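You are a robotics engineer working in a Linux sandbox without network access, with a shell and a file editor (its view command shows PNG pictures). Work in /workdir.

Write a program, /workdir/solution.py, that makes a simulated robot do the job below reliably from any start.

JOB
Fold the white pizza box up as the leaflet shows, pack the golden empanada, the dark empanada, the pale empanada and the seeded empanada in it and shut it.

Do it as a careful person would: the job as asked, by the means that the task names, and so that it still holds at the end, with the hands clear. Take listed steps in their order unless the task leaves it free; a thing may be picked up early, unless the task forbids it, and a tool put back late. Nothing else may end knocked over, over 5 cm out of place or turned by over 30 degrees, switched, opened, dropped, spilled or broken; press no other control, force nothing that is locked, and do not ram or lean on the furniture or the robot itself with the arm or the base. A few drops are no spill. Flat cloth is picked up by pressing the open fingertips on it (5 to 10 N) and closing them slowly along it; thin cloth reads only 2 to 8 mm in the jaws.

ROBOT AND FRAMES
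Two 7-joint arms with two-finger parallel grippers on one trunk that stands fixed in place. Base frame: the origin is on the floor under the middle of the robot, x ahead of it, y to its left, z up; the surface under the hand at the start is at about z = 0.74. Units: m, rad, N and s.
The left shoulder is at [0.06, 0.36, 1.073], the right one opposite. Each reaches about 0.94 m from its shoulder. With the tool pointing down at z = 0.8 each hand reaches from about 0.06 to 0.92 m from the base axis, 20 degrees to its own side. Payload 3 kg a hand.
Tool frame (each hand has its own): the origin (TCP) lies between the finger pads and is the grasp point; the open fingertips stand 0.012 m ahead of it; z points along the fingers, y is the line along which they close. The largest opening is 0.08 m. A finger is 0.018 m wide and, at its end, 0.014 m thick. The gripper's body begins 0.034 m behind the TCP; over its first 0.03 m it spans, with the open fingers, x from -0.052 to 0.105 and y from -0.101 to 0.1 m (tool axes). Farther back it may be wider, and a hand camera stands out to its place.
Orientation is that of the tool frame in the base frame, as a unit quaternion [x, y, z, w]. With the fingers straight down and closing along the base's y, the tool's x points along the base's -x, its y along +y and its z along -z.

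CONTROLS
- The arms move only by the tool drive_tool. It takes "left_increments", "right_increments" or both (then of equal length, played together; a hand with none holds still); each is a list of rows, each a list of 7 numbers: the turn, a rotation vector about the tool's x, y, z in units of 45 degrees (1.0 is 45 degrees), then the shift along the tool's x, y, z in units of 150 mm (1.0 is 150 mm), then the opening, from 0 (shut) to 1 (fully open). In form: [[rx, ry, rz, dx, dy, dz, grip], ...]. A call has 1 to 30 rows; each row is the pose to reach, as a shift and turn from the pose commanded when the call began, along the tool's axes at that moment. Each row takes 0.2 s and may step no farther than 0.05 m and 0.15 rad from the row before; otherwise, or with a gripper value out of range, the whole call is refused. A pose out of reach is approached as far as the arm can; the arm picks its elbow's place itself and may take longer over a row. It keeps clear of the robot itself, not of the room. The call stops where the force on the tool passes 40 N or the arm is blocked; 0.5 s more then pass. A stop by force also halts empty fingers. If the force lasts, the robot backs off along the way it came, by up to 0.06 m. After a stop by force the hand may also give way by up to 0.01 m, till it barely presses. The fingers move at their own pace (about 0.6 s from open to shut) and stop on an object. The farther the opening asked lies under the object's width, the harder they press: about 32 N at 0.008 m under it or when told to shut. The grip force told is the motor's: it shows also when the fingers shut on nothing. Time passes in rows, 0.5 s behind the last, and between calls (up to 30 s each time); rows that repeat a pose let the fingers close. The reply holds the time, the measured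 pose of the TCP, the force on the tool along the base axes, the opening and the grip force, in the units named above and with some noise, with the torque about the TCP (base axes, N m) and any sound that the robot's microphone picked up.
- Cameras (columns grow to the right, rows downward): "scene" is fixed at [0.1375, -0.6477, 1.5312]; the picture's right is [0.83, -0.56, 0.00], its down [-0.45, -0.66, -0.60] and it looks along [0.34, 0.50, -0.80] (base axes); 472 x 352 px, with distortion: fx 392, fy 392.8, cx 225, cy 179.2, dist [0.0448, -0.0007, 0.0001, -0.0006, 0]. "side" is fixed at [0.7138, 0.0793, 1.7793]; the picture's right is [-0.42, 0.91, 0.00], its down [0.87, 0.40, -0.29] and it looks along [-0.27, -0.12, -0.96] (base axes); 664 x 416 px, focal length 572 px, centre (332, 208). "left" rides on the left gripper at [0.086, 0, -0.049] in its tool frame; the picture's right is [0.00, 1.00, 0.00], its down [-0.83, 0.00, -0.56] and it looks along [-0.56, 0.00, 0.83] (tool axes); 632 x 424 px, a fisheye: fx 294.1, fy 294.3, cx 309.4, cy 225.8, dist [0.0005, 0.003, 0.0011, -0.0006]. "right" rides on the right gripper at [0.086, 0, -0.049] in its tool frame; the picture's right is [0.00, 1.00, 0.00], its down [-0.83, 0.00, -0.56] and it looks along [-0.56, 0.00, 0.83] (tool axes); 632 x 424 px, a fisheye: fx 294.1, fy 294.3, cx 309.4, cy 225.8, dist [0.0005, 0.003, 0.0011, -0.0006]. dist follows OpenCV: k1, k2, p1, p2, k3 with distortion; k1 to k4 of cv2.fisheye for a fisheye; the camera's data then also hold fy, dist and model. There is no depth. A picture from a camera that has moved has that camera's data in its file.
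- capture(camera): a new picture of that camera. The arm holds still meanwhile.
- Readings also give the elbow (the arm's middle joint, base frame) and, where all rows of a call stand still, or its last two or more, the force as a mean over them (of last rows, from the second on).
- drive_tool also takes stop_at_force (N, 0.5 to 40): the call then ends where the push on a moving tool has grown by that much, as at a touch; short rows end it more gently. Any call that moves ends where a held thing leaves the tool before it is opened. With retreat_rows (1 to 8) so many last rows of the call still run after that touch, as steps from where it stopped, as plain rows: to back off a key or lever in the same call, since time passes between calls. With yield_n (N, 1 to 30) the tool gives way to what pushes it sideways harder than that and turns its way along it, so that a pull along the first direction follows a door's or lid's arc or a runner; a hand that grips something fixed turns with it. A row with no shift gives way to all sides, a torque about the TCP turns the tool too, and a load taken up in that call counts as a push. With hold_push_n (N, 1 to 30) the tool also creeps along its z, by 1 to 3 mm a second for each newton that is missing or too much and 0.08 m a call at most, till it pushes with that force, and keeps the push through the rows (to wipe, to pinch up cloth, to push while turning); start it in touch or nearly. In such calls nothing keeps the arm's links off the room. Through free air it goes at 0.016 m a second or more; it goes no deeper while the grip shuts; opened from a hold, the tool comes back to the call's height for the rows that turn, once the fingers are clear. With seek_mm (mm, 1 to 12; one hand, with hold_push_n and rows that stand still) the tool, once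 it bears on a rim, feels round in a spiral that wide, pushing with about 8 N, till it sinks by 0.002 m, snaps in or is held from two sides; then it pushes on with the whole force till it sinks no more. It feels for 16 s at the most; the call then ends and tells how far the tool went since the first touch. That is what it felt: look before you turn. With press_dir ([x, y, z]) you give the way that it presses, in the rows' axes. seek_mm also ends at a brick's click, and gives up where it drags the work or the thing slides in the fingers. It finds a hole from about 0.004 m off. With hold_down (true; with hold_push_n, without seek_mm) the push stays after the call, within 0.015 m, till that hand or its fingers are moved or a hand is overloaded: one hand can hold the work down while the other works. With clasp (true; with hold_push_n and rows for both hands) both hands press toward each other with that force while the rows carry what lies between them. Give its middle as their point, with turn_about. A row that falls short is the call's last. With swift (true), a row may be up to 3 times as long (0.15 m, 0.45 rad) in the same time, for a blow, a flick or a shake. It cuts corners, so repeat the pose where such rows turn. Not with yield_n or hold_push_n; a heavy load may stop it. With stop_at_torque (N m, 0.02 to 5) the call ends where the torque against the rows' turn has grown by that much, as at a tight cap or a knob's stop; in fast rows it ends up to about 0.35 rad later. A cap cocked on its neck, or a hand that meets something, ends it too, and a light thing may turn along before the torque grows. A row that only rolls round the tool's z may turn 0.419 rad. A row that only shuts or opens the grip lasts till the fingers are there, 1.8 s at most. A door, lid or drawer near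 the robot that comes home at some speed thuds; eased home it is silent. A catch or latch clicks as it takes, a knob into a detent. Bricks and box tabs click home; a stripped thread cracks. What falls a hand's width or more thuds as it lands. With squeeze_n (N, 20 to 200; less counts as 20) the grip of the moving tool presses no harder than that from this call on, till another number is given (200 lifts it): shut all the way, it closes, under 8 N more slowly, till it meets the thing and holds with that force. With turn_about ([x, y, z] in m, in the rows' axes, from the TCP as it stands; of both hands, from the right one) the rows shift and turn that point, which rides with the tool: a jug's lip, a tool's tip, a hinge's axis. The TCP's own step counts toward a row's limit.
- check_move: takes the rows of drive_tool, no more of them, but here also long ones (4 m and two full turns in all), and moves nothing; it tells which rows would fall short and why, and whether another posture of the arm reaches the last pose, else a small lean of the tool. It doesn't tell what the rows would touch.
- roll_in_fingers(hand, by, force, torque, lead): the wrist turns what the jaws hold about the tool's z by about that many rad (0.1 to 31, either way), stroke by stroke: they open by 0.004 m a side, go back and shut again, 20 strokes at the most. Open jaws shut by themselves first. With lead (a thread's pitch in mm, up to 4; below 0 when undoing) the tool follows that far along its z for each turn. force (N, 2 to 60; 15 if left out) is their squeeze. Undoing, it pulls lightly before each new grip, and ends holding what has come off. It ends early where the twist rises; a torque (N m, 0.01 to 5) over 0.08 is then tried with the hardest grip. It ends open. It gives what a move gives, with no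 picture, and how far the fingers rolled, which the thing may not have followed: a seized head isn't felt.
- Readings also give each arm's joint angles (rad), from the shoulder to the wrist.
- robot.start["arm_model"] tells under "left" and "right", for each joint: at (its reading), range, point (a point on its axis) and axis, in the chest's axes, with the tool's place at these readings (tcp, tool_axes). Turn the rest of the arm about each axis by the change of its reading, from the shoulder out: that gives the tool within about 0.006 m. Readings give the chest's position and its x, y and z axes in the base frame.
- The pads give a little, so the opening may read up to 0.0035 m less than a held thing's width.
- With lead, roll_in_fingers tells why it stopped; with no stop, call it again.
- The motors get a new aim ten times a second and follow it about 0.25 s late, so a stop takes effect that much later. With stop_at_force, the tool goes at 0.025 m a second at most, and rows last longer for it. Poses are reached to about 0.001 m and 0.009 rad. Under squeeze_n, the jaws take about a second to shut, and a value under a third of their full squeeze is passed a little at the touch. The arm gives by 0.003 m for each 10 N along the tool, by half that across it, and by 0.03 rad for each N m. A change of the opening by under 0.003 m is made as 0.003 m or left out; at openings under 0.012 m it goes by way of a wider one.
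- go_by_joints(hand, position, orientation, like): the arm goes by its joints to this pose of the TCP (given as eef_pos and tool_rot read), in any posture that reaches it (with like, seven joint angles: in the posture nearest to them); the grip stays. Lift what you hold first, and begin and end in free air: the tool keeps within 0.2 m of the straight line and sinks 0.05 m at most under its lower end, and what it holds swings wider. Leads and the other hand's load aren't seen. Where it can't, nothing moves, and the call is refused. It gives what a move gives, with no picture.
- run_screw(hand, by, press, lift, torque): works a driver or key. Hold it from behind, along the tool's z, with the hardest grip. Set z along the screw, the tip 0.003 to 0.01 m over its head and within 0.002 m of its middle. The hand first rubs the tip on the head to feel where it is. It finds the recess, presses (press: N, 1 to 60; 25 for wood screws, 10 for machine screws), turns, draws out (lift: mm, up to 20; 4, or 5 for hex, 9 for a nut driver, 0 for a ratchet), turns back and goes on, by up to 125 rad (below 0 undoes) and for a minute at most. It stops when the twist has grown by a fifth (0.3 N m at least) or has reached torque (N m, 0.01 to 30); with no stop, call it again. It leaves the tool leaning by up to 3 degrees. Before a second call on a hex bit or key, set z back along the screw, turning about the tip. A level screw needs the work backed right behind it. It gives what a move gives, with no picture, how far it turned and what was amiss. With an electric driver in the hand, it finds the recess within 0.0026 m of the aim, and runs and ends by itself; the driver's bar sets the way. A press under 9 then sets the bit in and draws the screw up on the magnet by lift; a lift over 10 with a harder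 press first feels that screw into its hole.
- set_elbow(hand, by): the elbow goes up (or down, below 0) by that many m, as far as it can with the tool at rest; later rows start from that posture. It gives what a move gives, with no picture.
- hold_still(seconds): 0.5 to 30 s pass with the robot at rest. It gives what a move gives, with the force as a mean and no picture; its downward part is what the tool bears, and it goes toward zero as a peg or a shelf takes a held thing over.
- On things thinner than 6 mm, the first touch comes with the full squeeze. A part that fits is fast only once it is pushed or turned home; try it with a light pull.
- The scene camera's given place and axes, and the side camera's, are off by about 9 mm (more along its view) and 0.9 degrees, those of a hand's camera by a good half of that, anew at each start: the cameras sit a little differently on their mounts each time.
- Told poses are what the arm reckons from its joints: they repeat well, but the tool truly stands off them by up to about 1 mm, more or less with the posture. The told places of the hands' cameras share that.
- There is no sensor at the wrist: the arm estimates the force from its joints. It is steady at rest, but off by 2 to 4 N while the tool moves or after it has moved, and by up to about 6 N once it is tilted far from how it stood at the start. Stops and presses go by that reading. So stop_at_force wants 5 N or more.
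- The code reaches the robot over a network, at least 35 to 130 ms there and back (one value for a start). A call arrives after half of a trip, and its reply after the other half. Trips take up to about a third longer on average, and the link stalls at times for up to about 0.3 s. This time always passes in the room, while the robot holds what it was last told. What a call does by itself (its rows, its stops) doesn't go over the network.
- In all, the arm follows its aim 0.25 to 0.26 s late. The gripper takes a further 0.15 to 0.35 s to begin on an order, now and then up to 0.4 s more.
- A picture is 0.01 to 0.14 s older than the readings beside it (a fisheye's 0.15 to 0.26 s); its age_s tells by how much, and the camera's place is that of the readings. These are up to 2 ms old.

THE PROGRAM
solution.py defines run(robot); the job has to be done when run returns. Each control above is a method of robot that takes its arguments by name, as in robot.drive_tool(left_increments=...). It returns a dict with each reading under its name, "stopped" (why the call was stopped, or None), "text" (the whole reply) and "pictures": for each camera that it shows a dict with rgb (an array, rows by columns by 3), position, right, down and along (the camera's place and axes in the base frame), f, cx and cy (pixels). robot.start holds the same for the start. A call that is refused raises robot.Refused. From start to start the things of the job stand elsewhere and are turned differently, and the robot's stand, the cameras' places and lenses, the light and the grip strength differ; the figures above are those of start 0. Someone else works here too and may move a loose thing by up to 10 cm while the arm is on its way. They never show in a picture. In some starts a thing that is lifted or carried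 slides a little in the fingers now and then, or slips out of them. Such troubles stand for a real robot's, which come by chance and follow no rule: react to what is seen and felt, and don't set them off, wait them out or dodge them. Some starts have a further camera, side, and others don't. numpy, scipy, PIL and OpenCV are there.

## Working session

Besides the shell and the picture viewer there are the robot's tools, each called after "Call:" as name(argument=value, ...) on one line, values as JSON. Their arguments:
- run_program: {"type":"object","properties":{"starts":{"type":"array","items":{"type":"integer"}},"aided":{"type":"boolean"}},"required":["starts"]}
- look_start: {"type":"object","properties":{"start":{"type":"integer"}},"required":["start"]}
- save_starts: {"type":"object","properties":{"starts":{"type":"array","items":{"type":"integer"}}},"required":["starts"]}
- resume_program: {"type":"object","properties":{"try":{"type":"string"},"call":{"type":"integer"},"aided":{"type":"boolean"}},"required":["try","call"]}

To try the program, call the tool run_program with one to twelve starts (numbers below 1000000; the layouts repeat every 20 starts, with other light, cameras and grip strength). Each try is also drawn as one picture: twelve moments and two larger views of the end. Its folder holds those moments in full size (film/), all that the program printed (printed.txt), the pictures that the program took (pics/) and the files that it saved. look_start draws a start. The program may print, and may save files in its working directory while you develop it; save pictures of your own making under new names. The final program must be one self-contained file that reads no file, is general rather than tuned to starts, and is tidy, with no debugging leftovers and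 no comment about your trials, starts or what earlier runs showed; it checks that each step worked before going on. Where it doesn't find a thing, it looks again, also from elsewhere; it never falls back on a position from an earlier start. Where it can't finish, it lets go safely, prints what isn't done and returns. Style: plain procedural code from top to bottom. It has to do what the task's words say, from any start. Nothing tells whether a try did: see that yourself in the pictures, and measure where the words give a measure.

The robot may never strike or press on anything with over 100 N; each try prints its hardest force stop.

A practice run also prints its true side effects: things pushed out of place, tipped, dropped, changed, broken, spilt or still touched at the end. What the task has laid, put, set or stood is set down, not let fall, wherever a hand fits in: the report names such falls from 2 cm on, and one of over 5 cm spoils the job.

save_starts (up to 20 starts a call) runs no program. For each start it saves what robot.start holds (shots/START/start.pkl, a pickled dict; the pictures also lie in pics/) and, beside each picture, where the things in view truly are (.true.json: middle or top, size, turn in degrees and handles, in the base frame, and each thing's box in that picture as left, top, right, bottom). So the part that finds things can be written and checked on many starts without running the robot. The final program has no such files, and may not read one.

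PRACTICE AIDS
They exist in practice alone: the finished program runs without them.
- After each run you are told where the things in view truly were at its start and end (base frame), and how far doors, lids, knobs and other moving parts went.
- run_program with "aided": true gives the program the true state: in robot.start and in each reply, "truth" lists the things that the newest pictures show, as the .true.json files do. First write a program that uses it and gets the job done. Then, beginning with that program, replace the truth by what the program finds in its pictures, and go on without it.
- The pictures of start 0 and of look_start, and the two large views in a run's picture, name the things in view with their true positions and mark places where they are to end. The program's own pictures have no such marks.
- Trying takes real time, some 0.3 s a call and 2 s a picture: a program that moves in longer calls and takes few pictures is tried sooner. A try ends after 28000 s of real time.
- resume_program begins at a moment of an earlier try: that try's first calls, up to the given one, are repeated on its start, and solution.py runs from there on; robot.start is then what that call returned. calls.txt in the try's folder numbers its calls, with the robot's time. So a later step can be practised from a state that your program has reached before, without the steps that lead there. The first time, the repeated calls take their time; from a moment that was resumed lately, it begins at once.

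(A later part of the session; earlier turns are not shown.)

```bash
cd /workdir; cat src/g_fold.py src/h_lid.py
```

```text
# ---------------------------------------------------------------- holding and sliding the box

def hover(hand, point, rotation, contact=(0, 0, TIP), opening=0):
    fly(hand, on_box((point[0], point[1], max(point[2] + 0.02, 0.075)), rotation, contact, opening), ceiling())


def come_down(hand, point, rotation, contact=(0, 0, TIP)):
    move(hand, on_box(point, rotation, contact), stop_at_force=10)


def press(hand, point, rotation, contact, newtons):
    """Come down on the card and press on it with about that force."""
    come_down(hand, point + Z * 0.005, rotation, contact)
    free = force(hand)[2]
    move(hand, shifted(hand, -Z * (0.005 + 0.7 * newtons / STIFFNESS)), step=0.003)
    for _ in range(4):
        lack = newtons - (force(hand)[2] - free)
        if lack < max(0.15 * newtons, 1.5):
            return
        move(hand, shifted(hand, -Z * min(lack / STIFFNESS, 0.004)))
    raise Trouble(f'the {hand} hand feels no card under it')


def holding(hand, point, yaw, pitch, newtons, opening=0):
    """How a hand that leans out of the other's way holds the box down."""
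    return SimpleNamespace(hand=hand, point=np.array(point), rotation=posture(yaw, pitch), newtons=newtons,
                           contact=np.array([HALF_FINGER * np.sign(pitch), 0, TIP]), opening=opening)


def ease(hand):
    """Let a hand that holds the box down press less hard."""
    move(hand, shifted(hand, Z * np.clip((force(hand)[2] - 17) / STIFFNESS, 0, 0.004)))


def other(hand):
    return HANDS[hand == 'left']


def take_places(holder, point, rotation, contact=(0, 0, TIP), opening=0):
    """One hand holds the box down; the other waits over a point and sees that the box is where it was."""
    for hand in ('right', 'left'):
        if hand == holder.hand:
            hover(hand, holder.point, holder.rotation, holder.contact, holder.opening)
        else:
            hover(hand, point, rotation, contact, opening)
    press(holder.hand, holder.point, holder.rotation, holder.contact, holder.newtons)
    check_box(other(holder.hand))


def let_go():
    """Both hands come away from the box, the left one to its parking place."""
    for hand in HANDS:
        width = S.reply[hand + '_width']
        if width > 0.002 and S.aim[hand][2] < width - 0.0015:
            drive({hand: [(None, None, width + 0.016)]})
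    for hand in sorted(HANDS, key=lambda hand: -tool(hand)[0][2]):
        rise(hand, ceiling())
    park('left', ceiling())


def slide(way):
    """Slide the box along a way, or its first part: by a wall if one stands, else with both hands pressed on it."""
    way = way[np.abs(way[:, 2] - way[0, 2]) < 55]
    if S.angles['near wall'] > 60:
        hands, lean = ['right'], turn(Y, 90 - S.angles['near wall'])
        handle = PANELS['near wall'].crease + lean @ Z * 0.032, lean @ posture(90)
        hover('right', *handle, opening=0.04)
        check_box('right')
        come_down('right', *handle)
        grip('right', 0)
        move('right', shifted('right', Z * 0.001))
    else:
        hands, twist = HANDS, 180 - (way[0, 2] + way[-1, 2]) / 2
        left, right = (turn(Z, twist) @ (s * 0.045, -s * 0.118, CARD) for s in (1, -1))
        take_places(holding('left', left, twist, 0, 6), right, posture(twist))
        press('right', right, posture(twist), Z * TIP, 6)
    grips = {hand: (to_box(S.aim[hand][0]), box_axes().T @ S.aim[hand][1]) for hand in hands}
    paths = {hand: [] for hand in hands}
    for S.box in way[1:]:
        for hand in hands:
            paths[hand].append(on_box(*grips[hand], contact=(0, 0, 0)))
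    if drive(paths, step=0.003 if hands == HANDS else 0.012):
        raise Trouble('the box does not slide')


# ---------------------------------------------------------------- folding

FOLDS = {
    'near wall': (0, -90, holding('right', (-0.055, 0, CARD), 0, -40, 26)),
    'far wall': (0, 90, holding('left', (0.038, 0, CARD), 0, 20, 26)),
    'near wing': (0.215, -90, holding('right', (-0.05, 0.215, CARD), 0, -40, 26)),
    'far wing': (0.215, 90, holding('left', (0.038, 0.215, CARD), 0, 20, 26)),
    'flap': (0, 0, holding('left', (0, 0.185, CARD), -90, 22, 26))}
FRONT_HOME = {'front': 90, 'top': 81, 'inner': 98, 'near front ear': 90, 'far front ear': 90}


def lift_edge(hand, crease, out, length, rotation, contact, newtons, angle):
    """Press a finger's back against the edge of a lying panel, slide it down to the table, and take the edge up
    along its arc. Returns the crease as felt."""
    def spot(beyond, height):
        return on_box(crease + out * (length + beyond) + Z * height, rotation, contact)

    rotation = rotation @ turn(X, 2 * np.sign(contact[1]))
    press(hand, crease + out * (length - 0.012) + Z * CARD, rotation, contact, 8)
    top = tool_point(hand, contact)[2]
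    move(hand, spot(-0.012, top + 0.004), spot(0.006, top + 0.004), spot(0.006, top - 0.002), step=0.006)
    for _ in range(3):
        miss = top - 0.002 - tool_point(hand, contact)[2]
        if abs(miss) < 0.0003:
            break
        move(hand, shifted(hand, Z * miss))
    free = force(hand) @ out
    if drive({hand: [shifted(hand, -out * 0.012)], other(hand): [shifted(other(hand), out * 0.003)]}, step=0.004):
        raise Trouble('the finger is stopped short of the edge')
    for _ in range(4):
        push = force(hand) @ out - free
        if push > newtons - 1.5:
            break
        move(hand, shifted(hand, -out * min(0.004, (newtons - push) / 1200)))
    else:
        raise Trouble('the finger finds no edge')
    felt = tool_point(hand, contact) * [1, 1, 0] - out * length
    radius = length - (to_box(tool(hand)[0]) - to_box(S.aim[hand][0])) @ out
    arc = [shifted(hand, radius * (out * (np.cos(a) - 1) + Z * np.sin(a))) for a in np.radians(np.arange(0, angle + 1, 5))]
    move(hand, shifted(hand, Z * (top - CARD - tool_point(hand, contact)[2] - push / STIFFNESS)), step=0.003)
    move(hand, *arc)
    return felt


def fold_up(name, angle):
    """Fold a wall, a wing or the flap over to that angle and hold it there, so that it springs back upright."""
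    place, yaw, holder = FOLDS[name]
    hand, panel, rotation, rest = other(holder.hand), PANELS[name], posture(yaw), S.angles[name]
    out, crease = panel.out, panel.crease * [1, 1, 0] + Y * place
    length = ((panel.outline - panel.crease) @ out).max()
    back = np.array([0, FINGER, TIP])

    def on_face(degrees, opening=None):
        """The fingertip on the panel's outer face. Past upright the fingers open, which keeps the hands apart."""
        radius, (sine, cosine) = length - 0.011, (np.sin(np.radians(degrees)), np.cos(np.radians(degrees)))
        opening = opening or min(OPEN, max(0, -2.4 * radius * cosine))
        point = crease + out * (radius * cosine + CARD / 2 * sine) + Z * (radius * sine + CARD / 2 * (1 - cosine))
        return on_box(point, rotation, back + Y * opening / 2, opening)

    def on_edge(degrees, beyond):
        sine, cosine = np.sin(np.radians(degrees)), np.cos(np.radians(degrees))
        return crease + out * (length * cosine + beyond) + Z * max(length * sine - 0.008, 0.002)

    if rest < 6:
        take_places(holder, crease + out * (length - 0.012), rotation, back)
        crease = lift_edge(hand, crease, out, length, rotation, back, 12, 65)
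    else:
        take_places(holder, on_edge(min(rest, 90), 0.012), rotation, back)
        come_down(hand, on_edge(min(rest, 90), 0.012), rotation, back)
        move(hand, *(on_box(on_edge(degrees, -0.002), rotation, back) for degrees in np.arange(min(rest, 65), 66, 5)))
    move(hand, *map(on_face, np.repeat((85, *np.linspace(99, angle, 7)), 2)), step=0.006)
    wait(8)
    move(hand, *(on_face(degrees, S.aim[hand][2]) for degrees in np.arange(angle - 10, 0.6 * angle - 18, -10)))
    S.angles[name] = SPRING_BACK * angle


def fold_ear(name, angle):
    """Take an ear by its faces and turn it about its crease; hold it there, so that it springs back square."""
    side, end, _ = name.split()
    s, e = SIDES[side], ENDS[end]
    holder = (holding('right', (0, 0.135, CARD), -90, -40, 20, OPEN) if end == 'front' else
              holding('left', (0, -0.135, CARD), -90, 25, 20, OPEN))
    hand, rest = other(holder.hand), S.angles[name]
    yaw = -90 if end == 'front' or side == 'near' else 90

    def on_ear(degrees):
        """The pads on the ear. As it turns they lean its wall inward, which the turning would else drag out."""
        lean = turn(Y, s * (90 - np.interp(degrees, (rest + 10, 90, 140), (S.angles[side + ' wall'], 92, 97))))
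        swing = lean @ turn(Z, s * e * degrees)
        crease = PANELS[side + ' wall'].crease + Y * e * 0.088 + lean @ Z * 0.027
        return crease + swing @ Y * e * 0.044, swing @ posture(yaw)

    take_places(holder, *on_ear(rest), opening=0.04)
    come_down(hand, *on_ear(rest))
    grip(hand, 0.005)
    follow(hand, [on_box(*on_ear(degrees)) for degrees in np.linspace(rest, angle, 24)[1:]])
    wait(8)
    S.angles[name] = SPRING_BACK * angle
    follow(hand, [on_box(*on_ear(degrees)) for degrees in np.linspace(angle, 0.6 * angle - 5, 10)[1:]])
    grip(hand, 0.02)


def over_front(y, z, roll, opening, touch):
    """The left hand across the front wall, with its inner finger's back or pad, or its outer finger's pad, at a point."""
    offset = {'back': -opening / 2 - FINGER, 'pad': -opening / 2, 'outer pad': opening / 2}[touch]
    return on_box((0, y, z), posture(0, 0, roll), (0, offset, TIP), opening)


def raise_front():
    """Stand the front wall up by its free end, and bend its top and the inner wall over."""
    crease, length, back = PANELS['front'].crease * [1, 1, 0], 0.106, np.array([0, -FINGER, TIP])
    if S.angles['front'] < 12:
        crease = lift_edge('left', crease, -Y, length, posture(), back, 8, 70)
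        wait(3)
        move('left', *(on_box(crease + (length + 0.004) * turn(X, -degrees) @ -Y + Z * 0.0015, posture(), back)
                       for degrees in (60, 50)))
        move('left', shifted('left', Z * 0.04))
    ease('right')
    arc = []
    for degrees in (27, 35, 45, 55, 65, 75, 82, 88, 91):
        sine, cosine, overlap = np.sin(np.radians(degrees)), np.cos(np.radians(degrees)), 0.017 - degrees * 8e-5
        arc.append(over_front(-0.0916 - length * cosine - CARD / 2 * sine - overlap * 0.17 * (degrees < 80),
                              CARD / 2 + length * sine - overlap, 10, 0.045, 'back'))
    reach('left', over_front(-0.205, 0.13, 10, 0.045, 'back'))
    move('left', over_front(-0.2, 0.035, 10, 0.045, 'back'), stop_at_force=10)
    move('left', *arc, step=0.008)
    wait(6)
    for pose in ((-0.087, 0.095, 20), (-0.076, 0.092, 30), (-0.068, 0.085, 35)):
        move('left', over_front(*pose, 0.045, 'back'), step=0.008)
    for pose in ((-0.077, 0.071, 35), (-0.076, 0.064, 30), (-0.075, 0.057, 20)):
        move('left', over_front(*pose, 0.045, 'pad'), step=0.008)


def push_front_up():
    """Stand the front wall up again where its top and the inner wall are bent over already."""
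    def on_wall(degrees, beyond=0):
        return over_front(*(PANELS['front'].crease + turn(X, -degrees) @ (0, -0.04, -CARD / 2) - Y * beyond)[1:],
                          35, 0.045, 'outer pad')

    rest = S.angles['front'] - 5
    reach('left', (on_wall(rest, 0.012)[0] + Z * 0.1, *on_wall(rest)[1:]))
    move('left', on_wall(rest, 0.012), stop_at_force=10)
    move('left', *map(on_wall, np.linspace(rest, 88, 6)), step=0.008)
    move('left', over_front(-0.094, 0.036, 20, 0.03, 'outer pad'), step=0.008)


def fold_front():
    """Raise the front wall, roll its top and the inner wall over the ears, and rock the tabs into their slots."""
    holder = holding('right', (0, 0.086, CARD), -90, -50, 24 if S.angles['front'] < 12 else 16, 0.032)
    take_places(holder, np.array((0, -0.1856, 0)), posture(), (0, -FINGER, TIP))
    if S.angles['front'] < 84:
        push_front_up() if S.angles['top'] + S.angles['inner'] > 75 else raise_front()
        S.angles.update(front=50, top=50, inner=60)
        for pose in ((-0.074, 0.05, 10, 0.036), (-0.073, 0.04, 0, 0.03), (-0.073, 0.028, 0, 0.03), (-0.073, 0.016, 0, 0.024)):
            move('left', over_front(*pose, 'pad'), step=0.008)
    else:
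        reach('left', over_front(-0.103, 0.08, 0, 0.03, 'outer pad'))
        move('left', over_front(-0.103, 0.016, 0, 0.03, 'outer pad'), stop_at_force=10)
    move('left', over_front(-0.094, 0.015, 0, 0.016, 'outer pad'), step=0.008)
    closed = 0
    for _ in range(9):
        for roll in (6, 0, -4, -8, 0):
            move('left', (*over_front(-0.0933, 0.0155, roll, S.reply['left_width'], 'outer pad')[:2], 0), step=0.004)
        closed += S.reply['left_width'] < 0.0102
        if S.clicks >= 2 or closed > 2:
            break
    if not closed and S.clicks < 2:
        raise Trouble('the inner wall does not go home')
    move('left', over_front(-0.103, 0.017, 0, 0.03, 'outer pad'))
    S.angles.update(FRONT_HOME)
    for place, newtons in ((0, 12), (0.055, 22), (-0.055, 22), (0, 30)):
        rise('left', 0.07)
        reach('left', on_box((place, -0.088, 0.07), posture(), opening=0))
        press('left', np.array((place, -0.088, WALL_TOP)), posture(), Z * TIP, newtons)
        wait(1)
        if S.clicks >= 2:
            return


# ---------------------------------------------------------------- the lid

def lift_lid():
    """Take the lid by a wing and lift it, so that it stays far enough off the table for a finger."""
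    def on_wing(degrees):
        return PANELS['back'].crease + turn(X, degrees) @ (-0.097, 0.168, 0.034), posture(90, -0.45 * degrees), (0, 0, 0)

    rest = S.angles['back'] + S.angles['lid']
    take_places(holding('left', (0, -0.09, WALL_TOP), -90, 20, 18), on_wing(rest)[0] + Z * 0.03, *on_wing(rest)[1:], 0.032)
    come_down('right', *on_wing(rest))
    grip('right', 0)
    if S.reply['right_width'] < 0.0015:
        raise Trouble('the fingers missed the wing')
    move('right', *(on_box(*on_wing(degrees)) for degrees in np.linspace(rest, 64, 16)[1:]))
    wait(6)
    S.angles.update(back=19, lid=0)
    follow('right', [on_box(*on_wing(degrees)) for degrees in np.linspace(64, 38, 6)[1:]])
    grip('right', 0.032)
    move('right', shifted('right', (0, -0.03, 0.05)))


def on_lid(degrees):
    """The right hand's open fingers against the lid's outside, once back wall and lid have turned that far in all."""
    lean = np.interp(degrees, (0, 90, 160, 180), (32, 32, 30, 20))
    crease = PANELS['back'].crease + turn(X, min(degrees, 90)) @ Y * 0.0509
    if degrees < 90 - lean:
        radius, contact = 0.1745, (-HALF_FINGER, 0, -0.006)
    else:
        radius, contact = np.interp(degrees, (100, 135), (0.1565, 0.128)), (-HALF_FINGER, 0, TIP)
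    if degrees > 180 - lean:
        radius, contact = radius - 2 * HALF_FINGER, (HALF_FINGER, 0, TIP)
    return crease + turn(X, degrees) @ (0, radius, -CARD / 2), posture(90, lean), contact


def sweep(first, last, **options):
    count = int(abs(last - first) / 4) + 2
    move('right', *(on_box(*on_lid(degrees)) for degrees in np.linspace(first, last, count)), **options)


def get_under_lid(pitch):
    """Hold the box by its front wall and bring the right fingers under the lid's end. Returns where the sweep begins."""
    first = max(S.angles['back'] + S.angles['lid'] - 10, 9)
    point, rotation, contact = on_lid(first)
    outside = np.array((0, 0.36, point[2]))
    take_places(holding('left', (0, -0.09, WALL_TOP), -90, pitch, 13), outside, rotation, contact, OPEN)
    come_down('right', outside, rotation, contact)
    return first


def raise_back():
    """Stand the back wall up with the lid; let go, it sinks back part of the way."""
    first = get_under_lid(20)
    S.angles.update(back=70, lid=0)
    sweep(first, 92)
    wait(3)
    sweep(92, 22)
    S.angles.update(back=40, lid=0)
    move('right', shifted('right', Y * 0.05))


def shut_lid():
    """Turn the lid over, guide its flap in behind the front wall, and press it down."""
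    def guide(y, z):
        return on_box((0, y, z), posture(-90, 42), (-HALF_FINGER, 0, TIP))

    first = get_under_lid(42)
    S.angles.update(back=70, lid=20)
    sweep(first, 144)
    move('left', shifted('left', (0, -0.005, 0.01)), guide(-0.108, 0.086))
    sweep(144, 160)
    move('left', guide(-0.074, 0.086), step=0.006)
    together = np.linspace(0, 1, 5)[1:]
    if drive({'left': [guide(-0.074 - 0.001 * share, 0.086 - 0.014 * share) for share in together],
              'right': [on_box(*on_lid(160 + 7.5 * share)) for share in together]}):
        raise Trouble('the flap does not go in')
    move('left', guide(-0.115, 0.074), guide(-0.16, 0.14))
    sweep(167.5, 180, stop_at_force=15)
    free = force('right')[2]
    for degrees in (181.5, 183, 184.5):
        if force('right')[2] - free < 8:
            move('right', on_box(*on_lid(degrees)))
    wait(8)
    move('right', shifted('right', Z * 0.03), step=0.006)
```

```bash
cd /workdir; cat src/i_pack.py src/z_run.py src/dev_hook.py src/dev_x.py
```

```text
# ---------------------------------------------------------------- packing

KINDS = ('golden', 'dark', 'pale', 'seeded')
SLOTS = np.array([(-0.045, 0.037, 0), (0.045, 0.037, 180), (-0.045, -0.031, 0), (0.045, -0.031, 180)])
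FOOTPRINT = np.array([(0.0435 * np.cos(a), 0.047 * np.sin(a) - 0.022, 0) for a in np.linspace(0, np.pi, 9)]
                     + [(x, -0.022, 0) for x in (-0.022, 0, 0.022)] + [(0, 0, 0)]
                     + [(x, y, 0) for x in (-0.009, 0.009) for y in (-0.04, 0.04)])
CARRY = 0.075


def kind_of(empanada):
    if not 0.69 < empanada.tint < 0.85:
        return 'pale' if empanada.tint > 0.8 else 'dark'
    return 'seeded' if empanada.specks > 0.027 else 'golden'


def in_box(place):
    """Where a place on the table (x, y, yaw) lies in the box's frame."""
    return np.array([*to_box((*place[:2], TABLE))[:2], place[2] - S.box[2]])


def ground(place):
    """How high what lies at that place rests over the table."""
    if np.all(np.abs(in_frame(np.array([*place[:2], 0]), S.board))[:2] < BOARD[0, :2]):
        return BOARD_TOP
    return CARD if np.all(np.abs(in_box(place)[:2]) < PANELS['floor'].outline.max(0)[:2]) else 0


def over(place, height, yaw, opening=None):
    return np.array([place[0], place[1], TABLE + height + TIP]), posture(yaw), opening


def holds():
    return S.reply['left_grasp_force'] > 1.2 and S.reply['left_width'] > 0.035


def nearest_empanada(view, place, extent):
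    found = find_empanadas(view, place, extent, ground(place) + 0.01)
    found = [empanada for empanada in found if np.linalg.norm(empanada.place[:2] - place[:2]) < extent]
    if not found:
        raise Trouble('the empanada is no longer there')
    return min(found, key=lambda empanada: np.linalg.norm(empanada.place[:2] - place[:2]))


def pick(place):
    """Take the empanada there across its middle, softly. Returns the hand's turn against it."""
    flip = min((0, 180), key=lambda flip: abs(wrap(place[2] + flip - heading(place[:2] - SHOULDER['left']) - 138)))
    yaw = place[2] + flip
    view = view_from('left', place[:2] + turn(Z, yaw)[:2, 0] * 0.035, 0.2, yaw, 0)
    place = nearest_empanada(view, place, 0.03).place
    yaw += wrap(2 * (place[2] - yaw)) / 2
    fly('left', over(place, CARRY, yaw, 0.066), CARRY)
    if np.linalg.norm(nearest_empanada(snap('left'), place, 0.03).place[:2] - place[:2]) > 0.007:
        raise Trouble('the empanada has moved')
    move('left', over(place, ground(place) + 0.035, yaw))
    move('left', over(place, ground(place) + 0.005, yaw), stop_at_force=6)
    grip('left', 0.06)
    grip('left', 0.0555)
    for opening in np.arange(0.0473, 0.042, -0.0008):
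        grip('left', opening + 0.004)
        grip('left', opening)
        wait(0.6)
        if S.reply['left_grasp_force'] > 2.3:
            break
    else:
        raise Trouble('the fingers find no empanada')
    rise('left', CARRY)
    return wrap(yaw - place[2])


def put(slot, flip):
    """Carry the empanada over the front wall and set it down on the box's floor."""
    place, yaw = to_base((*slot[:2], 0)), S.box[2] + slot[2] + flip
    for stop in (to_base((slot[0], -0.16, 0)), place):
        if not holds():
            raise Trouble('the empanada has slipped out')
        fly('left', over(stop, CARRY, yaw), CARRY)
    drive({'left': [over(place, CARD + 0.0065, yaw)]}, stop_at_force=7)
    grip('left', 0.056)
    rise('left', CARRY)


def look_into_box(laid):
    """Where empanadas lie in the box, in its frame: those seen, and any that was laid there and does not show."""
    found = find_empanadas(look(None, 'left'), S.box, 0.1, CARD + 0.01)
    seen = [in_box(empanada.place) for empanada in found if ground(empanada.place) == CARD]
    return seen + [place for place in laid if all(np.linalg.norm((place - other)[:2]) > 0.035 for other in seen)]


def room_among(packed):
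    """The place for one more empanada and the fingers: the first free slot, moved as far as it takes to clear the others."""
    def cost(place):
        points = FOOTPRINT @ turn(Z, place[2]).T + [*place[:2], 0]
        overlap = sum(np.maximum(-beyond_rim(in_frame(points, other)), 0).sum() for other in packed)
        return 2 * overlap + min(np.linalg.norm(place - slot) + 0.01 * (k // 2) + 0.001 * k for k, slot in enumerate(SLOTS))

    return min((np.array([x, y, yaw]) for x in np.arange(-0.048, 0.049, 0.003) for y in np.arange(-0.033, 0.042, 0.002)
                for yaw in (0, 180)), key=cost)


def find_loose(places):
    """The empanadas outside the box, sought from over these places, in the order in which they are to be packed."""
    for middle in places:
        view = view_from('left', (min(middle[0], 0.62), min(middle[1], 0.36)), 0.34)
        found = [empanada for empanada in find_empanadas(view, middle, 0.22, BOARD_TOP + 0.01)
                 if ground(empanada.place) != CARD and empanada.score > 0.6]
        if found:
            return sorted(found, key=lambda empanada: KINDS.index(kind_of(empanada)))
    return []


def pack():
    """Lay the empanadas into the box, the back row first, till all four lie there and none outside."""
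    park('right', ceiling())
    laid = []
    for _ in range(10):
        packed, board = look_into_box(laid), S.board[:2]
        elsewhere = [(board + to_base(-Y * 0.1)[:2]) / 2, to_base(-Y * 0.14), board + (0.1, 0.1), board - (0.1, -0.1)]
        loose = find_loose([board] + (elsewhere if len(packed) < len(KINDS) else []))
        if not loose:
            if len(packed) < len(KINDS):
                raise Trouble('an empanada is not to be found')
            park('left', ceiling())
            return
        try:
            slot = room_among(packed)
            put(slot, pick(loose[0].place))
            laid.append(slot)
        except Trouble as trouble:
            print(trouble)
            grip('left', 0.058)
    raise Trouble('the empanadas do not get into the box')


# ---------------------------------------------------------------- the job

def work(stage, panel, action, done):
    """Do a step at its place, and again till the picture shows that it has worked."""
    for _ in range(6):
        if done():
            return
        bring_to(stage)
        attempt(action, panel)
    if not done():
        raise Trouble(f'the {panel} does not stay as it should')


def crease(name, stage, fold, least, aim):
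    """Overfold a panel by as much as it springs back, and by more if it then still stands short."""
    def action():
        angle = min(held[-1] * aim / S.angles[name] if S.angles[name] > 0.45 * held[-1] else aim / SPRING_BACK, 172)
        fold(name, angle)
        held.append(angle)

    held = [np.inf]
    work(stage, name, action, lambda: S.angles[name] >= least)


def lid_angle():
    return S.angles['back'] + S.angles['lid']


def do_job(to_do):
    survey()
    look()
    for side in SIDES:
        crease(side + ' wall', side + ' wall', fold_up, 83, 88)
    to_do.remove('side walls')
    for side in SIDES:
        for end in ENDS:
            crease(f'{side} {end} ear', side + ' ears', fold_ear, 78, 83 if end == 'front' else 85)
    to_do.remove('ears')
    work('front', 'front', fold_front, lambda: S.clicks >= 2 and S.angles['front'] > 85)
    S.fast = FRONT_HOME
    S.angles.update(FRONT_HOME)
    to_do.remove('front wall')
    for side in SIDES:
        crease(side + ' wing', side + ' wing', fold_up, 87.5, 89)
    crease('flap', 'lid', fold_up, 70, 76)
    to_do.remove('wings and flap')
    work('lid', 'back', lift_lid, lambda: lid_angle() > 15)
    work('lid', 'back', raise_back, lambda: S.angles['back'] > 28)
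    to_do.remove('back wall')
    pack()
    to_do.remove('packing')
    work('lid', 'back', shut_lid, lambda: lid_angle() > 175)
    to_do.remove('shutting the lid')


def run(robot):
    S.robot, S.reply, S.clicks = robot, robot.start, 0
    S.box, S.doubted = np.array([0.5, -0.2, 180.0]), np.zeros(2)
    S.angles, S.fast = dict.fromkeys(PANELS, 0.0), {}
    S.aim = {hand: (*tool(hand), OPEN) for hand in HANDS}
    to_do = ['side walls', 'ears', 'front wall', 'wings and flap', 'back wall', 'packing', 'shutting the lid']
    try:
        do_job(to_do)
    except (Trouble, robot.Refused) as trouble:
        print(f'Given up, as {trouble}. Not done: {", ".join(to_do)}.')
        with suppress(Trouble, robot.Refused):
            let_go()


# ================================================================ development only
import pickle, os, time, traceback
np.set_printoptions(precision=3, suppress=True, linewidth=200)
import builtins
QUIET = False
def print(*a, **k):
    if QUIET and 'file' not in k and not str(a[0]).startswith('Given up'):
        with open('log.txt', 'a') as f: builtins.print(*a, file=f)
    else: builtins.print(*a, **k)
CALLS = []; DATA = []; TRACE = (); ONLY = (); STOP_AT = 0
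NAMES = {'right side': 'near wall', 'left side': 'far wall', 'front wall': 'front', 'wall top': 'top', 'inner wall': 'inner',
         'back wall': 'back', 'lid': 'lid', 'lid flap': 'flap', 'right lid wing': 'near wing', 'left lid wing': 'far wing',
         'right front ear': 'near front ear', 'left front ear': 'far front ear', 'right back ear': 'near back ear', 'left back ear': 'far back ear'}
SHORT = dict(zip(NAMES.values(), 'nW fW F T I Bk Lid Fl nG fG nF fF nB fB'.split()))
def named(truth): return {t['name'].replace('white pizza box', '').strip() or 'box': t for t in truth or []}
def truebox(T):
    b = T['box']; a = np.radians(b['yaw']); c = np.array(b['centre'][:2])
    M = {'front wall': (0, -.0916), 'right side': (.1015, 0), 'left side': (-.1015, 0), 'back wall': (0, .0916)}
    A = np.array([(0, 0)] + [M[k] for k in M if k in T], float); Q = np.array([c] + [T[k]['pivot'][:2] for k in M if k in T]); A0 = A - A.mean(0); Q0 = Q - Q.mean(0)
    if len(A) >= 4: a = np.arctan2((A0[:, 0] * Q0[:, 1] - A0[:, 1] * Q0[:, 0]).sum(), (A0 * Q0).sum())
    c = Q.mean(0) - turn(Z, np.degrees(a))[:2, :2] @ A.mean(0)
    return np.r_[c, np.degrees(a) % 360]
def trueangles(T): return {NAMES[k]: T[k]['now'] for k in NAMES if k in T}
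def fmt(A): return ' '.join(f'{SHORT[k]}{A[k]:.0f}' for k in SHORT if k in A and abs(A[k]) > 0.9)
def snap(hand):
    wait(0.5); r = S.robot.capture(camera=hand); view = take_in(hand, r['pictures'][hand])
    view.T = named(r.get('truth')); view.pic = r['pictures'][hand]
    view.rec = dict(hand=hand, pic=view.pic, T=view.T, box=S.box.copy(), angles=dict(S.angles), call=S.robot.n, tag=traceback.extract_stack()[-2].name,
                    stack=[f.name for f in traceback.extract_stack()[-6:-1]], aim=dict(S.aim), mount=dict(getattr(S, 'mount', {})))
    DATA.append(view.rec); return view
class Counted:
    def __init__(s, robot): s.r = robot; s.n = 0; s.start = robot.start; s.Refused = robot.Refused
    def __getattr__(s, name):
        def call(**kw):
            s.n += 1; r = getattr(s.r, name)(**kw)
            extra = [l for l in r.get('text', '').split('\n') if not l.startswith(('time', 'left_', 'right_', 'chest', 'left joints', 'right joints', 'stops so far'))]
            if extra and name != 'capture': print(f'   !{s.n}', ' '.join(extra).replace('out of reach, approached as far as the arm can', 'OOR').replace('; the commanded pose is now the measured one', '')[:150], [f.name for f in traceback.extract_stack()[-6:-1] if f.name not in ('drive', 'move')])
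            if TRACE and name != 'capture' and any(f.name in TRACE for f in traceback.extract_stack()):
                T = named(r.get('truth')); b = truebox(T) if 'box' in T else None
                hs = ' '.join(f"{h[0].upper()}{np.round(to_box(np.array(r[h + '_eef_pos']) + Rotation.from_quat(r[h + '_tool_rot']).as_matrix()[:, 2] * TIP) * 1000, 1)}f{np.round(np.array(r[h + '_ft_force']) @ box_axes()).astype(int)}w{r[h + '_width'] * 1000:.0f}" for h in HANDS)
                A = trueangles(T); A = {k: v for k, v in A.items() if not ONLY or SHORT[k] in ONLY}
                print(f'  {s.n + S.offset}', fmt(A), '' if b is None else f'b{np.round(in_box(b)[:2] * 1000).astype(int)}{wrap(b[2] - S.box[2]):.0f}', hs.replace('  ', ' ').replace('[ ', '[').replace('  ', ' '))
            if name != 'capture':
                T = named(r.get('truth'))
                CALLS.append(dict(n=s.n + S.offset, name=name, r={k: v for k, v in r.items() if k not in ('pictures', 'truth', 'text')}, extra=extra, box=S.box.copy(), aim=dict(S.aim),
                                  stack=[f.name for f in traceback.extract_stack()[-9:-1]], T=T, kw=kw))
            if STOP_AT and s.n >= STOP_AT: raise SystemError('enough')
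            return r
        return call
def dump():
    pickle.dump(DATA, open('data.pkl', 'wb')); pickle.dump(CALLS, open('calls.pkl', 'wb'))
def checkpoint():
    st = {k: v for k, v in vars(S).items() if k not in ('robot', 'reply', 'fit')}
    pickle.dump(st, open(f'state_{S.robot.n + S.offset}.pkl', 'wb'))
def logged(f):
    def g(*a, **k):
        print(f'[{S.robot.n + S.offset}] {f.__name__}', *[np.round(x, 3) if not isinstance(x, str) else x for x in a if not isinstance(x, SimpleNamespace) and np.size(x) < 5], *([a[0][-1]] if f.__name__ == 'slide' else []))
        return f(*a, **k)
    return g
for _n in ('slide', 'fold_up', 'fold_ear', 'fold_front', 'lift_lid', 'raise_back', 'shut_lid', 'pick', 'put'): globals()[_n] = logged(globals()[_n])
_look = look
def look(*a):
    exp = S.box.copy(); n = len(DATA); view = _look(*a); T = view.T; d = in_box(exp); msg = ''
    if 'box' in T:
        e = in_box(truebox(T)); A = trueangles(T)
        msg = f"err {e[0]*1000:.1f} {e[1]*1000:.1f} {wrap(e[2]):.1f} " + ' '.join(f'{SHORT[k]}={A[k]:.0f}' for k in A if abs(A[k] - S.angles[k]) > 2.6)
    if len(DATA) > n + 1 + bool(a and a[0]): msg += f' PICS {len(DATA) - n}'
    print(f'  {S.robot.n + S.offset} look {np.round(S.box, 3)} exp {d[0]*1000:.0f} {d[1]*1000:.0f} {wrap(d[2]):.0f} sh{SH[-1]:.2f}', fmt(S.angles), msg); checkpoint(); return view
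_measure = measure; SH = []
def measure(views, loose):
    views[0].rec.update(loose=loose, fast=S.fast, n=len(views)); SH.append(_measure(views, loose)); views[0].T = {**views[-1].T, **views[0].T}; return SH[-1]
_fe = find_empanadas
def find_empanadas(view, *a):
    F = _fe(view, *a); view.rec['emp'] = a
    if view.rec['stack'][-2] != 'pick' and view.rec['stack'][-1] != 'pick': print('      emp', ' '.join(f'{kind_of(f)[:4]}{f.score:.2f}' + (str(np.round(in_box(f.place) * [1000, 1000, 1]).astype(int)) if ground(f.place) == CARD else '') for f in F))
    return F
_survey = survey
def survey():
    if RESUME:
        vars(S).update(pickle.load(open(RESUME, 'rb'))); S.angles = {k: S.angles.get(k, 0) for k in PANELS}; S.offset = int(RESUME.split('_')[-1][:-4]); return
    _survey(); print('survey', S.box, 'leaflet', S.leaflet, 'board', S.board, 'edge', S.table_edge)
    if 'box' in DATA[0]['T']: print('   true', truebox(DATA[0]['T']))
_run = run
def run(robot):
    S.offset = 0
    try: _run(Counted(robot))
    except SystemError: pass
    except Exception: traceback.print_exc(limit=-3, file=__import__('sys').stdout)
    finally: dump()
_work = work; SKIP = 0; STEP = [0]
def work(*a):
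    STEP[0] += 1
    if STEP[0] > SKIP: _work(*a)
    if STEP[0] == LAST: raise SystemError('last step')
LAST = 0
QUIET = False
def do_job(to_do):
    S.mount = {h: np.zeros(6) for h in HANDS}
    def show(tag, h='left'):
        print(tag, np.round(S.reply[h + '_joint angles'], 2), np.round(S.reply[h + '_elbow'], 3), np.round(S.reply[h + '_eef_pos'], 3), round(S.reply['time'], 1))
    park('right', 0.26); show('Rpark', 'right')
    park('left', 0.26); show('park')
    fly('left', (np.array([0.5, -0.04, 0.9]), posture(94, 20), 0)); show('hold')
    S.reply = S.robot.set_elbow(hand='left', by=-0.04); show('down')
    fly('left', (np.array([0.5, -0.1, 0.9]), posture(180, 0), 0)); show('moved')
    fly('left', (np.array([0.45, 0.1, 1.0]), posture(180, 0), 0)); show('moved')
    S.reply = S.robot.set_elbow(hand='left', by=0.3); show('up')
    S.reply = S.robot.set_elbow(hand='left', by=0.3); show('up')
    park('left', 0.26); show('park')
    for k in range(3):
        fly('left', viewpoint((0.6, 0.2), 0.2, 100, 0)); show('v1')
        fly('left', viewpoint((0.45, 0.36), 0.34)); show('v2')
        fly('left', viewpoint((0.5, -0.08), 0.34)); show('v3')
    park('left', 0.26); show('park')
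    S.reply = S.robot.go_by_joints(hand='left', position=list(map(float, PARK['left'])), orientation=list(map(float, Rotation.from_matrix(posture(180)).as_quat())), like=[0, -0.5, 0, 2.6, 0, 1, 0]); show('joints')
    move('left', shifted('left', Z * 0.01)); show('after')
    S.reply = S.robot.go_by_joints(hand='left', position=list(map(float, PARK['left'])), orientation=list(map(float, Rotation.from_matrix(posture(180)).as_quat())), like=[2.5, 0.5, -2.5, 2.6, 0, 1, 0]); show('wound')
    S.reply = S.robot.set_elbow(hand='left', by=0.3); show('up')
    S.reply = S.robot.go_by_joints(hand='left', position=list(map(float, PARK['left'])), orientation=list(map(float, Rotation.from_matrix(posture(180)).as_quat())), like=[0, -0.5, 0, 2.6, 0, 1, 0]); show('joints')
```

```bash
cd /workdir; cat src/d_see.py; ls runs | tail -30
```

```text
# ---------------------------------------------------------------- pictures

def take_in(hand, picture):
    gray = np.log(cv2.GaussianBlur(picture['rgb'].astype(np.float32).mean(2), (0, 0), 0.7) + 12)
    brown = np.log(cv2.GaussianBlur(picture['rgb'].astype(np.float32), (0, 0), 0.7) + 12) @ np.float32([1, 0, -1])
    return SimpleNamespace(hand=hand, rgb=picture['rgb'], gray=gray, brown=brown, position=np.array(picture['position']),
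                           axes=np.array([picture[key] for key in ('right', 'down', 'along')]).T,
                           focus=np.array([picture['f'], picture['fy']]), dist=picture['dist'],
                           centre=np.array([picture['cx'], picture['cy']]))


def snap(hand):
    wait(0.5)
    return take_in(hand, S.robot.capture(camera=hand)['pictures'][hand])


def camera(view):
    """The camera's place and axes, with the measured error of its mount."""
    mount = S.mount[view.hand]
    return view.position + view.axes @ mount[:3], view.axes @ Rotation.from_rotvec(mount[3:]).as_matrix()


def project(view, points):
    position, axes = camera(view)
    rays = (points - position) @ axes
    radius = np.hypot(rays[..., 0], rays[..., 1]) + 1e-12
    angle = np.arctan2(radius, rays[..., 2])
    bent = angle * np.polyval([*view.dist[::-1], 1], angle ** 2)
    return view.centre + view.focus * rays[..., :2] * (bent / radius)[..., None]


def in_picture(view, pixels):
    """Inside the lens's circle and clear of the hand's own fingers."""
    u, v = np.moveaxis((pixels - view.centre) / view.focus, -1, 0)
    fingers = v > np.where(np.abs(u) < 0.33, 0.55, 0.25)
    return (np.hypot(u, v) < 1.02) & ~fingers & (pixels.min(-1) > 4)


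def sample(image, pixels):
    pixels = pixels.astype(np.float32)
    flat = cv2.remap(image, pixels.reshape(len(pixels), -1, 2), None, cv2.INTER_LINEAR, borderMode=cv2.BORDER_REPLICATE)
    return flat.reshape(pixels.shape[:-1] + image.shape[2:])


def from_above(view, image, corner, size, cell, height):
    """The picture laid out on a level plane: rows run along the base's x, columns along its y."""
    rows, columns = np.mgrid[:size[0], :size[1]]
    pixels = project(view, np.dstack([corner[0] + rows * cell, corner[1] + columns * cell, rows * 0 + TABLE + height]))
    return sample(image, pixels), in_picture(view, pixels)


def hidden(points, eye, places):
    """Which points of the box's frame a panel hides from the eye."""
    rotations, shifts = places[0], places[1][:, None]
    near, far = (points - shifts) @ rotations - Z * CARD / 2, (eye - shifts) @ rotations - Z * CARD / 2
    share = near[..., 2] / (near[..., 2] - far[..., 2] + 1e-12)
    crossing = near + (far - near) * share[..., None]
    inside = (crossing @ BOUNDS[..., :3].transpose(0, 2, 1) + BOUNDS[:, None, :, 3]).max(2) < 0.001
    return (inside & (share < 1) & (share * np.linalg.norm(eye - points, axis=1) > 0.001)).any(0)


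def edges_seen(view, angles, without=()):
    """The pieces of edge that the camera sees: cut edges, brown where it looks at the cut, and creases that turn away."""
    places, eye = folded(angles), to_box(camera(view)[0])
    rotations = places[0][EDGES.panels]
    rays = np.einsum('nji,nj->ni', rotations, eye - places[1][EDGES.panels]) - EDGES.middles
    ranges = np.linalg.norm(rays, axis=1)
    facing = np.sign(np.einsum('ni,ni->n', places[0][:, :, 2], eye - places[1]) - CARD / 2)
    rims = np.cross(rays, EDGES.halves)
    rims *= (np.sign((rims * EDGES.outs).sum(1)) / np.linalg.norm(rims, axis=1))[:, None]
    cut = EDGES.panels == EDGES.beyond
    brown = cut & ((rays * EDGES.outs).sum(1) > 0.4 * ranges)
    flat = EDGES.middles + np.where(cut[:, None], Z * (facing[EDGES.panels] * ~brown)[:, None], rims) * CARD / 2
    points = on_panels(places, EDGES.panels, flat)
    keep = cut | (facing[EDGES.panels] != facing[EDGES.beyond]) & (points[:, 2] > 0.02)
    halves, outs = (np.einsum('nij,nj->ni', rotations, ways) for ways in (EDGES.halves, EDGES.outs))
    keep &= (outs[:, 2] > -0.7) & ~np.isin(EDGES.panels, [NUMBER[name] for name in without])
    keep[keep] = ~hidden(points[keep], eye, places) & in_picture(view, project(view, to_base(points[keep])))
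    return SimpleNamespace(panels=EDGES.panels[keep], flat=flat[keep], points=points[keep], halves=halves[keep],
                           outs=outs[keep], brown=brown[keep], units=np.maximum(0.3 / ranges[keep], 1))


def steps_across(view, seen, span):
    """How clearly each piece of edge shows, as a brown, fluted line or as a fall in brightness, at each offset from its place.

    Offsets count in pixels, but in millimetres or so for what is near."""
    pixels, ends, beyond = project(view, to_base(seen.points + [0 * seen.halves, seen.halves, seen.outs * 0.001]))
    along = ends - pixels
    across = along[:, ::-1] * [1, -1] / (np.linalg.norm(along, axis=1)[:, None] + 1e-9)
    across *= (np.where(((beyond - pixels) * across).sum(1) < 0, -1, 1) * seen.units)[:, None]
    offsets = np.arange(-span - 3, span + 3.1, 0.5)
    grid = (pixels[:, None, None] + along[:, None, None] * np.linspace(-1, 1, 9)[:, None, None]
            + across[:, None, None] * offsets[:, None])
    shades = sample(view.gray, grid)
    gray, cut = shades.mean(1), 0.6 * sample(view.brown, grid).mean(1) + 0.5 * np.abs(np.diff(shades, 2, 1)).mean(1)
    lines = cut[:, 6:-6] - np.maximum(cut[:, :-12], cut[:, 12:])
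    return pixels, across, offsets[6:-6], np.where(seen.brown[:, None], lines, gray[:, 4:-8] - gray[:, 8:-4])


def find_steps(view, seen, span):
    """Where each piece of edge shows in the picture, the measure of a miss across it, and how much that can be trusted."""
    pixels, across, offsets, falls = steps_across(view, seen, span)
    peaks = (falls[:, 1:-1] >= falls[:, :-2]) & (falls[:, 1:-1] > falls[:, 2:])
    merit = np.where(peaks, np.minimum(falls[:, 1:-1], 0.15), 0) / (1 + (offsets[1:-1] / span) ** 2)
    best = merit.argmax(1) + 1
    before, peak, after = (falls[np.arange(len(best)), best + k] for k in (-1, 0, 1))
    offset = offsets[best] + 0.25 * np.clip((before - after) / (before - 2 * peak + after - 1e-9), -2, 2)
    return (pixels + across * offset[:, None], across / seen.units[:, None] ** 2,
            np.clip((peak - 0.015) / 0.04, 0, 1) * (merit.max(1) > 0))


def support(view, angles, span):
    """For each piece of edge that would be seen with these crease angles, how clearly the picture has it (0 to 1)."""
    seen = edges_seen(view, angles)
    return np.clip((steps_across(view, seen, span)[3].max(1) - 0.02) / 0.05, 0, 1) if len(seen.points) else np.zeros(1)


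def fit_box(views, spans, creases=(), mounts=(), without=()):
    """Fit the box's place, the creases named and the mounts of the cameras named. Returns the share of edges that fit."""
    def apply(values):
        S.box = values[:3].copy()
        S.angles.update(zip(creases, values[3:]))
        S.mount.update(zip(mounts, values[3 + len(creases):].reshape(-1, 6).copy()))

    def misses(values):
        apply(values)
        places = folded(S.angles)
        return np.concatenate([
            ((project(view, to_base(on_panels(places, seen.panels, seen.flat))) - pixels) * across).sum(1) * trust
            for view, seen, (pixels, across, trust) in found] + [(values - first) / leeway])

    first = values = np.concatenate([S.box, [S.angles[name] for name in creases], *(S.mount[hand] for hand in mounts)])
    leeway = np.concatenate([(0.1, 0.1, 50), [12] * len(creases), np.repeat([0.01, 0.02] * len(mounts), 3)])
    for span in spans:
        found = [(view, seen, find_steps(view, seen, span))
                 for view in views for seen in [edges_seen(view, S.angles, without)] if len(seen.points)]
        if not found:
            return 0
        fit = least_squares(misses, values, loss='cauchy', f_scale=span / 6, x_scale='jac', ftol=1e-4)
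        apply(values := fit.x)
    trust = np.concatenate([steps[2] for _, _, steps in found])
    return np.mean((trust > 0.3) & (np.abs(fit.fun[:len(trust)]) < 1.2 * trust))


def search(view, points, outs, low, high, yaws, cell=0.004):
    """The place (x, y, yaw) between low and high where a shape's edges fit the picture best, bright side in."""
    margin = int(np.linalg.norm(points[:, :2], axis=1).max() / cell) + 2
    count = ((np.asarray(high) - low) / cell).astype(int) + 1
    levels, level_of = np.unique(np.round((points[:, 2] - CARD) / 0.012), return_inverse=True)
    maps = []
    for level in levels:
        gray, seen = from_above(view, view.gray, np.asarray(low) - margin * cell, 2 * (count + 2 * margin),
                                cell / 2, CARD + level * 0.012)
        slope = np.dstack(np.gradient(cv2.GaussianBlur(gray, (0, 0), 1)))
        slope *= (seen / (np.linalg.norm(slope, axis=2) + 0.012))[..., None]
        falls = np.array([cv2.blur(cv2.dilate(np.maximum(-slope @ turn(Z, way)[:2, 0], 0) ** 3, np.ones((5, 5))), (3, 3))
                          for way in range(0, 360, 15)])[:, ::2, ::2]
        maps.append(falls - falls.mean(0))
    best = -np.inf, None
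    for yaw in yaws:
        cells = np.round(points @ turn(Z, yaw)[:2].T / cell).astype(int) + margin
        ways = np.round((heading(outs.T) + yaw) / 15).astype(int) % 24
        score = sum(maps[level][way, row:row + count[0], column:column + count[1]]
                    for level, way, (row, column) in zip(level_of, ways, cells)) / len(points)
        if score.max() > best[0]:
            best = score.max(), np.array([*(low + cell * np.array(np.unravel_index(score.argmax(), score.shape))), yaw])
    return best


def along_sides(sides):
    """Points and outward directions along straight edges, each given as start, end and outward direction."""
    return (np.concatenate([np.linspace(start, end, 14)[1:-1] for start, end, _ in sides]),
            np.repeat([out for _, _, out in sides], 12, axis=0))


def find_leaflet(view):
    """The middle and the heading of the leaflet's foot; its own x runs up the slope."""
    foot, slope = Y * LEAFLET_WIDTH / 2, np.array([0.12, 0, 0.12 * LEAFLET_SLOPE])
    shape = along_sides([(-foot, foot, -X), (-foot, foot, -X), (foot, foot + slope, Y), (-foot, slope - foot, -Y)])
    return search(view, *shape, (0.5, -0.55), (0.98, 0.15), range(-40, 41, 2))


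def find_board(view):
    points, outs = along_sides(list(sides_of(BOARD)))
    return search(view, points, -outs, (0.25, -0.1), (0.85, 0.55), range(0, 180, 3))


def find_table_edge(view):
    """How far ahead the table begins: from there on the picture is grey."""
    colour, seen = from_above(view, view.rgb.astype(np.float32), (0.12, -0.7), (190, 450), 0.002, 0)
    ratio = colour / np.median(colour[160:][seen[160:]], axis=0)
    grey = (ratio.min(2) > 0.55) & (ratio.min(2) > 0.85 * ratio.max(2))
    bare = np.nonzero((grey & seen).sum(1) < 0.5 * seen.sum(1))[0]
    return 0.12 + 0.002 * (bare[-1] + 1) if len(bare) else 0.12


def beyond_rim(points):
    """How far points, given in an empanada's own frame, lie outside its outline."""
    x, y = points[..., 0], points[..., 1]
    return np.maximum((np.hypot(x / 0.0435, (y + 0.022) / 0.047) - 1) * 0.045, -0.022 - y)


def half_moon(yaw, cell):
    """An empanada's outline as a filter: its inside counts for, a band around it against."""
    beyond = beyond_rim(np.dstack(np.mgrid[-40:41, -40:41] * cell) @ turn(Z, yaw)[:2, :2])
    inside = np.clip(0.5 - beyond / cell, 0, 1)
    band = np.clip(0.5 - (beyond - 0.005) / cell, 0, 1) - inside
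    return (inside / inside.sum() - band / band.sum()).astype(np.float32)


def find_empanadas(view, middle, extent, height=0.02):
    """The empanadas within that extent of a place: where each lies (x, y, yaw), its tint and how speckled it is."""
    cell = 0.0015
    count = int(2 * (extent + 0.06) / cell)
    corner = np.asarray(middle[:2]) - count * cell / 2
    colour, seen = from_above(view, view.rgb.astype(np.float32), corner, (count, count), cell, height)
    pixels = view.rgb[40:260, 120:-120].reshape(-1, 3).astype(float)
    neutral = pixels[pixels.min(1) > np.maximum(0.76 * pixels.max(1), 0.3 * np.percentile(pixels, 90))]
    white = np.median(neutral / neutral.mean(1)[:, None], axis=0) * np.percentile(neutral.mean(1), 35)
    red, _, blue = np.moveaxis(colour / white, -1, 0)
    pastry = np.clip((red - blue - 0.5 * np.maximum(1.15 - red, 0) - 0.06) / 0.08, 0, 1)
    seen[corner[0] + cell * np.arange(count) < S.table_edge] = False
    pastry = np.where(seen, pastry, 0.5).astype(np.float32)
    yaws = np.arange(0, 360, 4)
    scores = np.array([cv2.filter2D(pastry, -1, half_moon(yaw, cell), borderType=cv2.BORDER_CONSTANT) for yaw in yaws])
    found = []
    while scores.max() > 0.5 and len(found) < 6:
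        turned, row, column = np.unravel_index(scores.argmax(), scores.shape)
        place = np.array([*(corner + cell * np.array([row, column])), yaws[turned]])
        spot = np.dstack([*np.mgrid[-0.02:0.02:0.001, -0.014:0.01:0.001], np.full((40, 24), TABLE + height + 0.012)])
        spot = project(view, spot @ turn(Z, place[2]).T + [*place[:2], 0])
        crust, shade = np.median(sample(view.rgb, spot) / white, axis=(0, 1)), sample(view.gray, spot)
        found.append(SimpleNamespace(place=place, tint=crust[1] / crust[0], score=scores.max(),
                                     specks=np.percentile(cv2.medianBlur(shade, 5) - shade, 98)))
        scores[:, np.hypot(*(np.mgrid[:count, :count] - np.array([row, column])[:, None, None])) < 0.04 / cell] = 0
    return found
065_start5
065_start6
065_start7
065_start8
065_start9
066_start10
066_start11
066_start12
066_start13
066_start19
066_start4
066_start5
066_start6
066_start7
066_start8
067_start11
067_start13
067_start14
067_start15
067_start5
067_start7
068_start13
068_start14
068_start15
068_start5
069_start13
069_start14
069_start15
069_start5
070_start4
```

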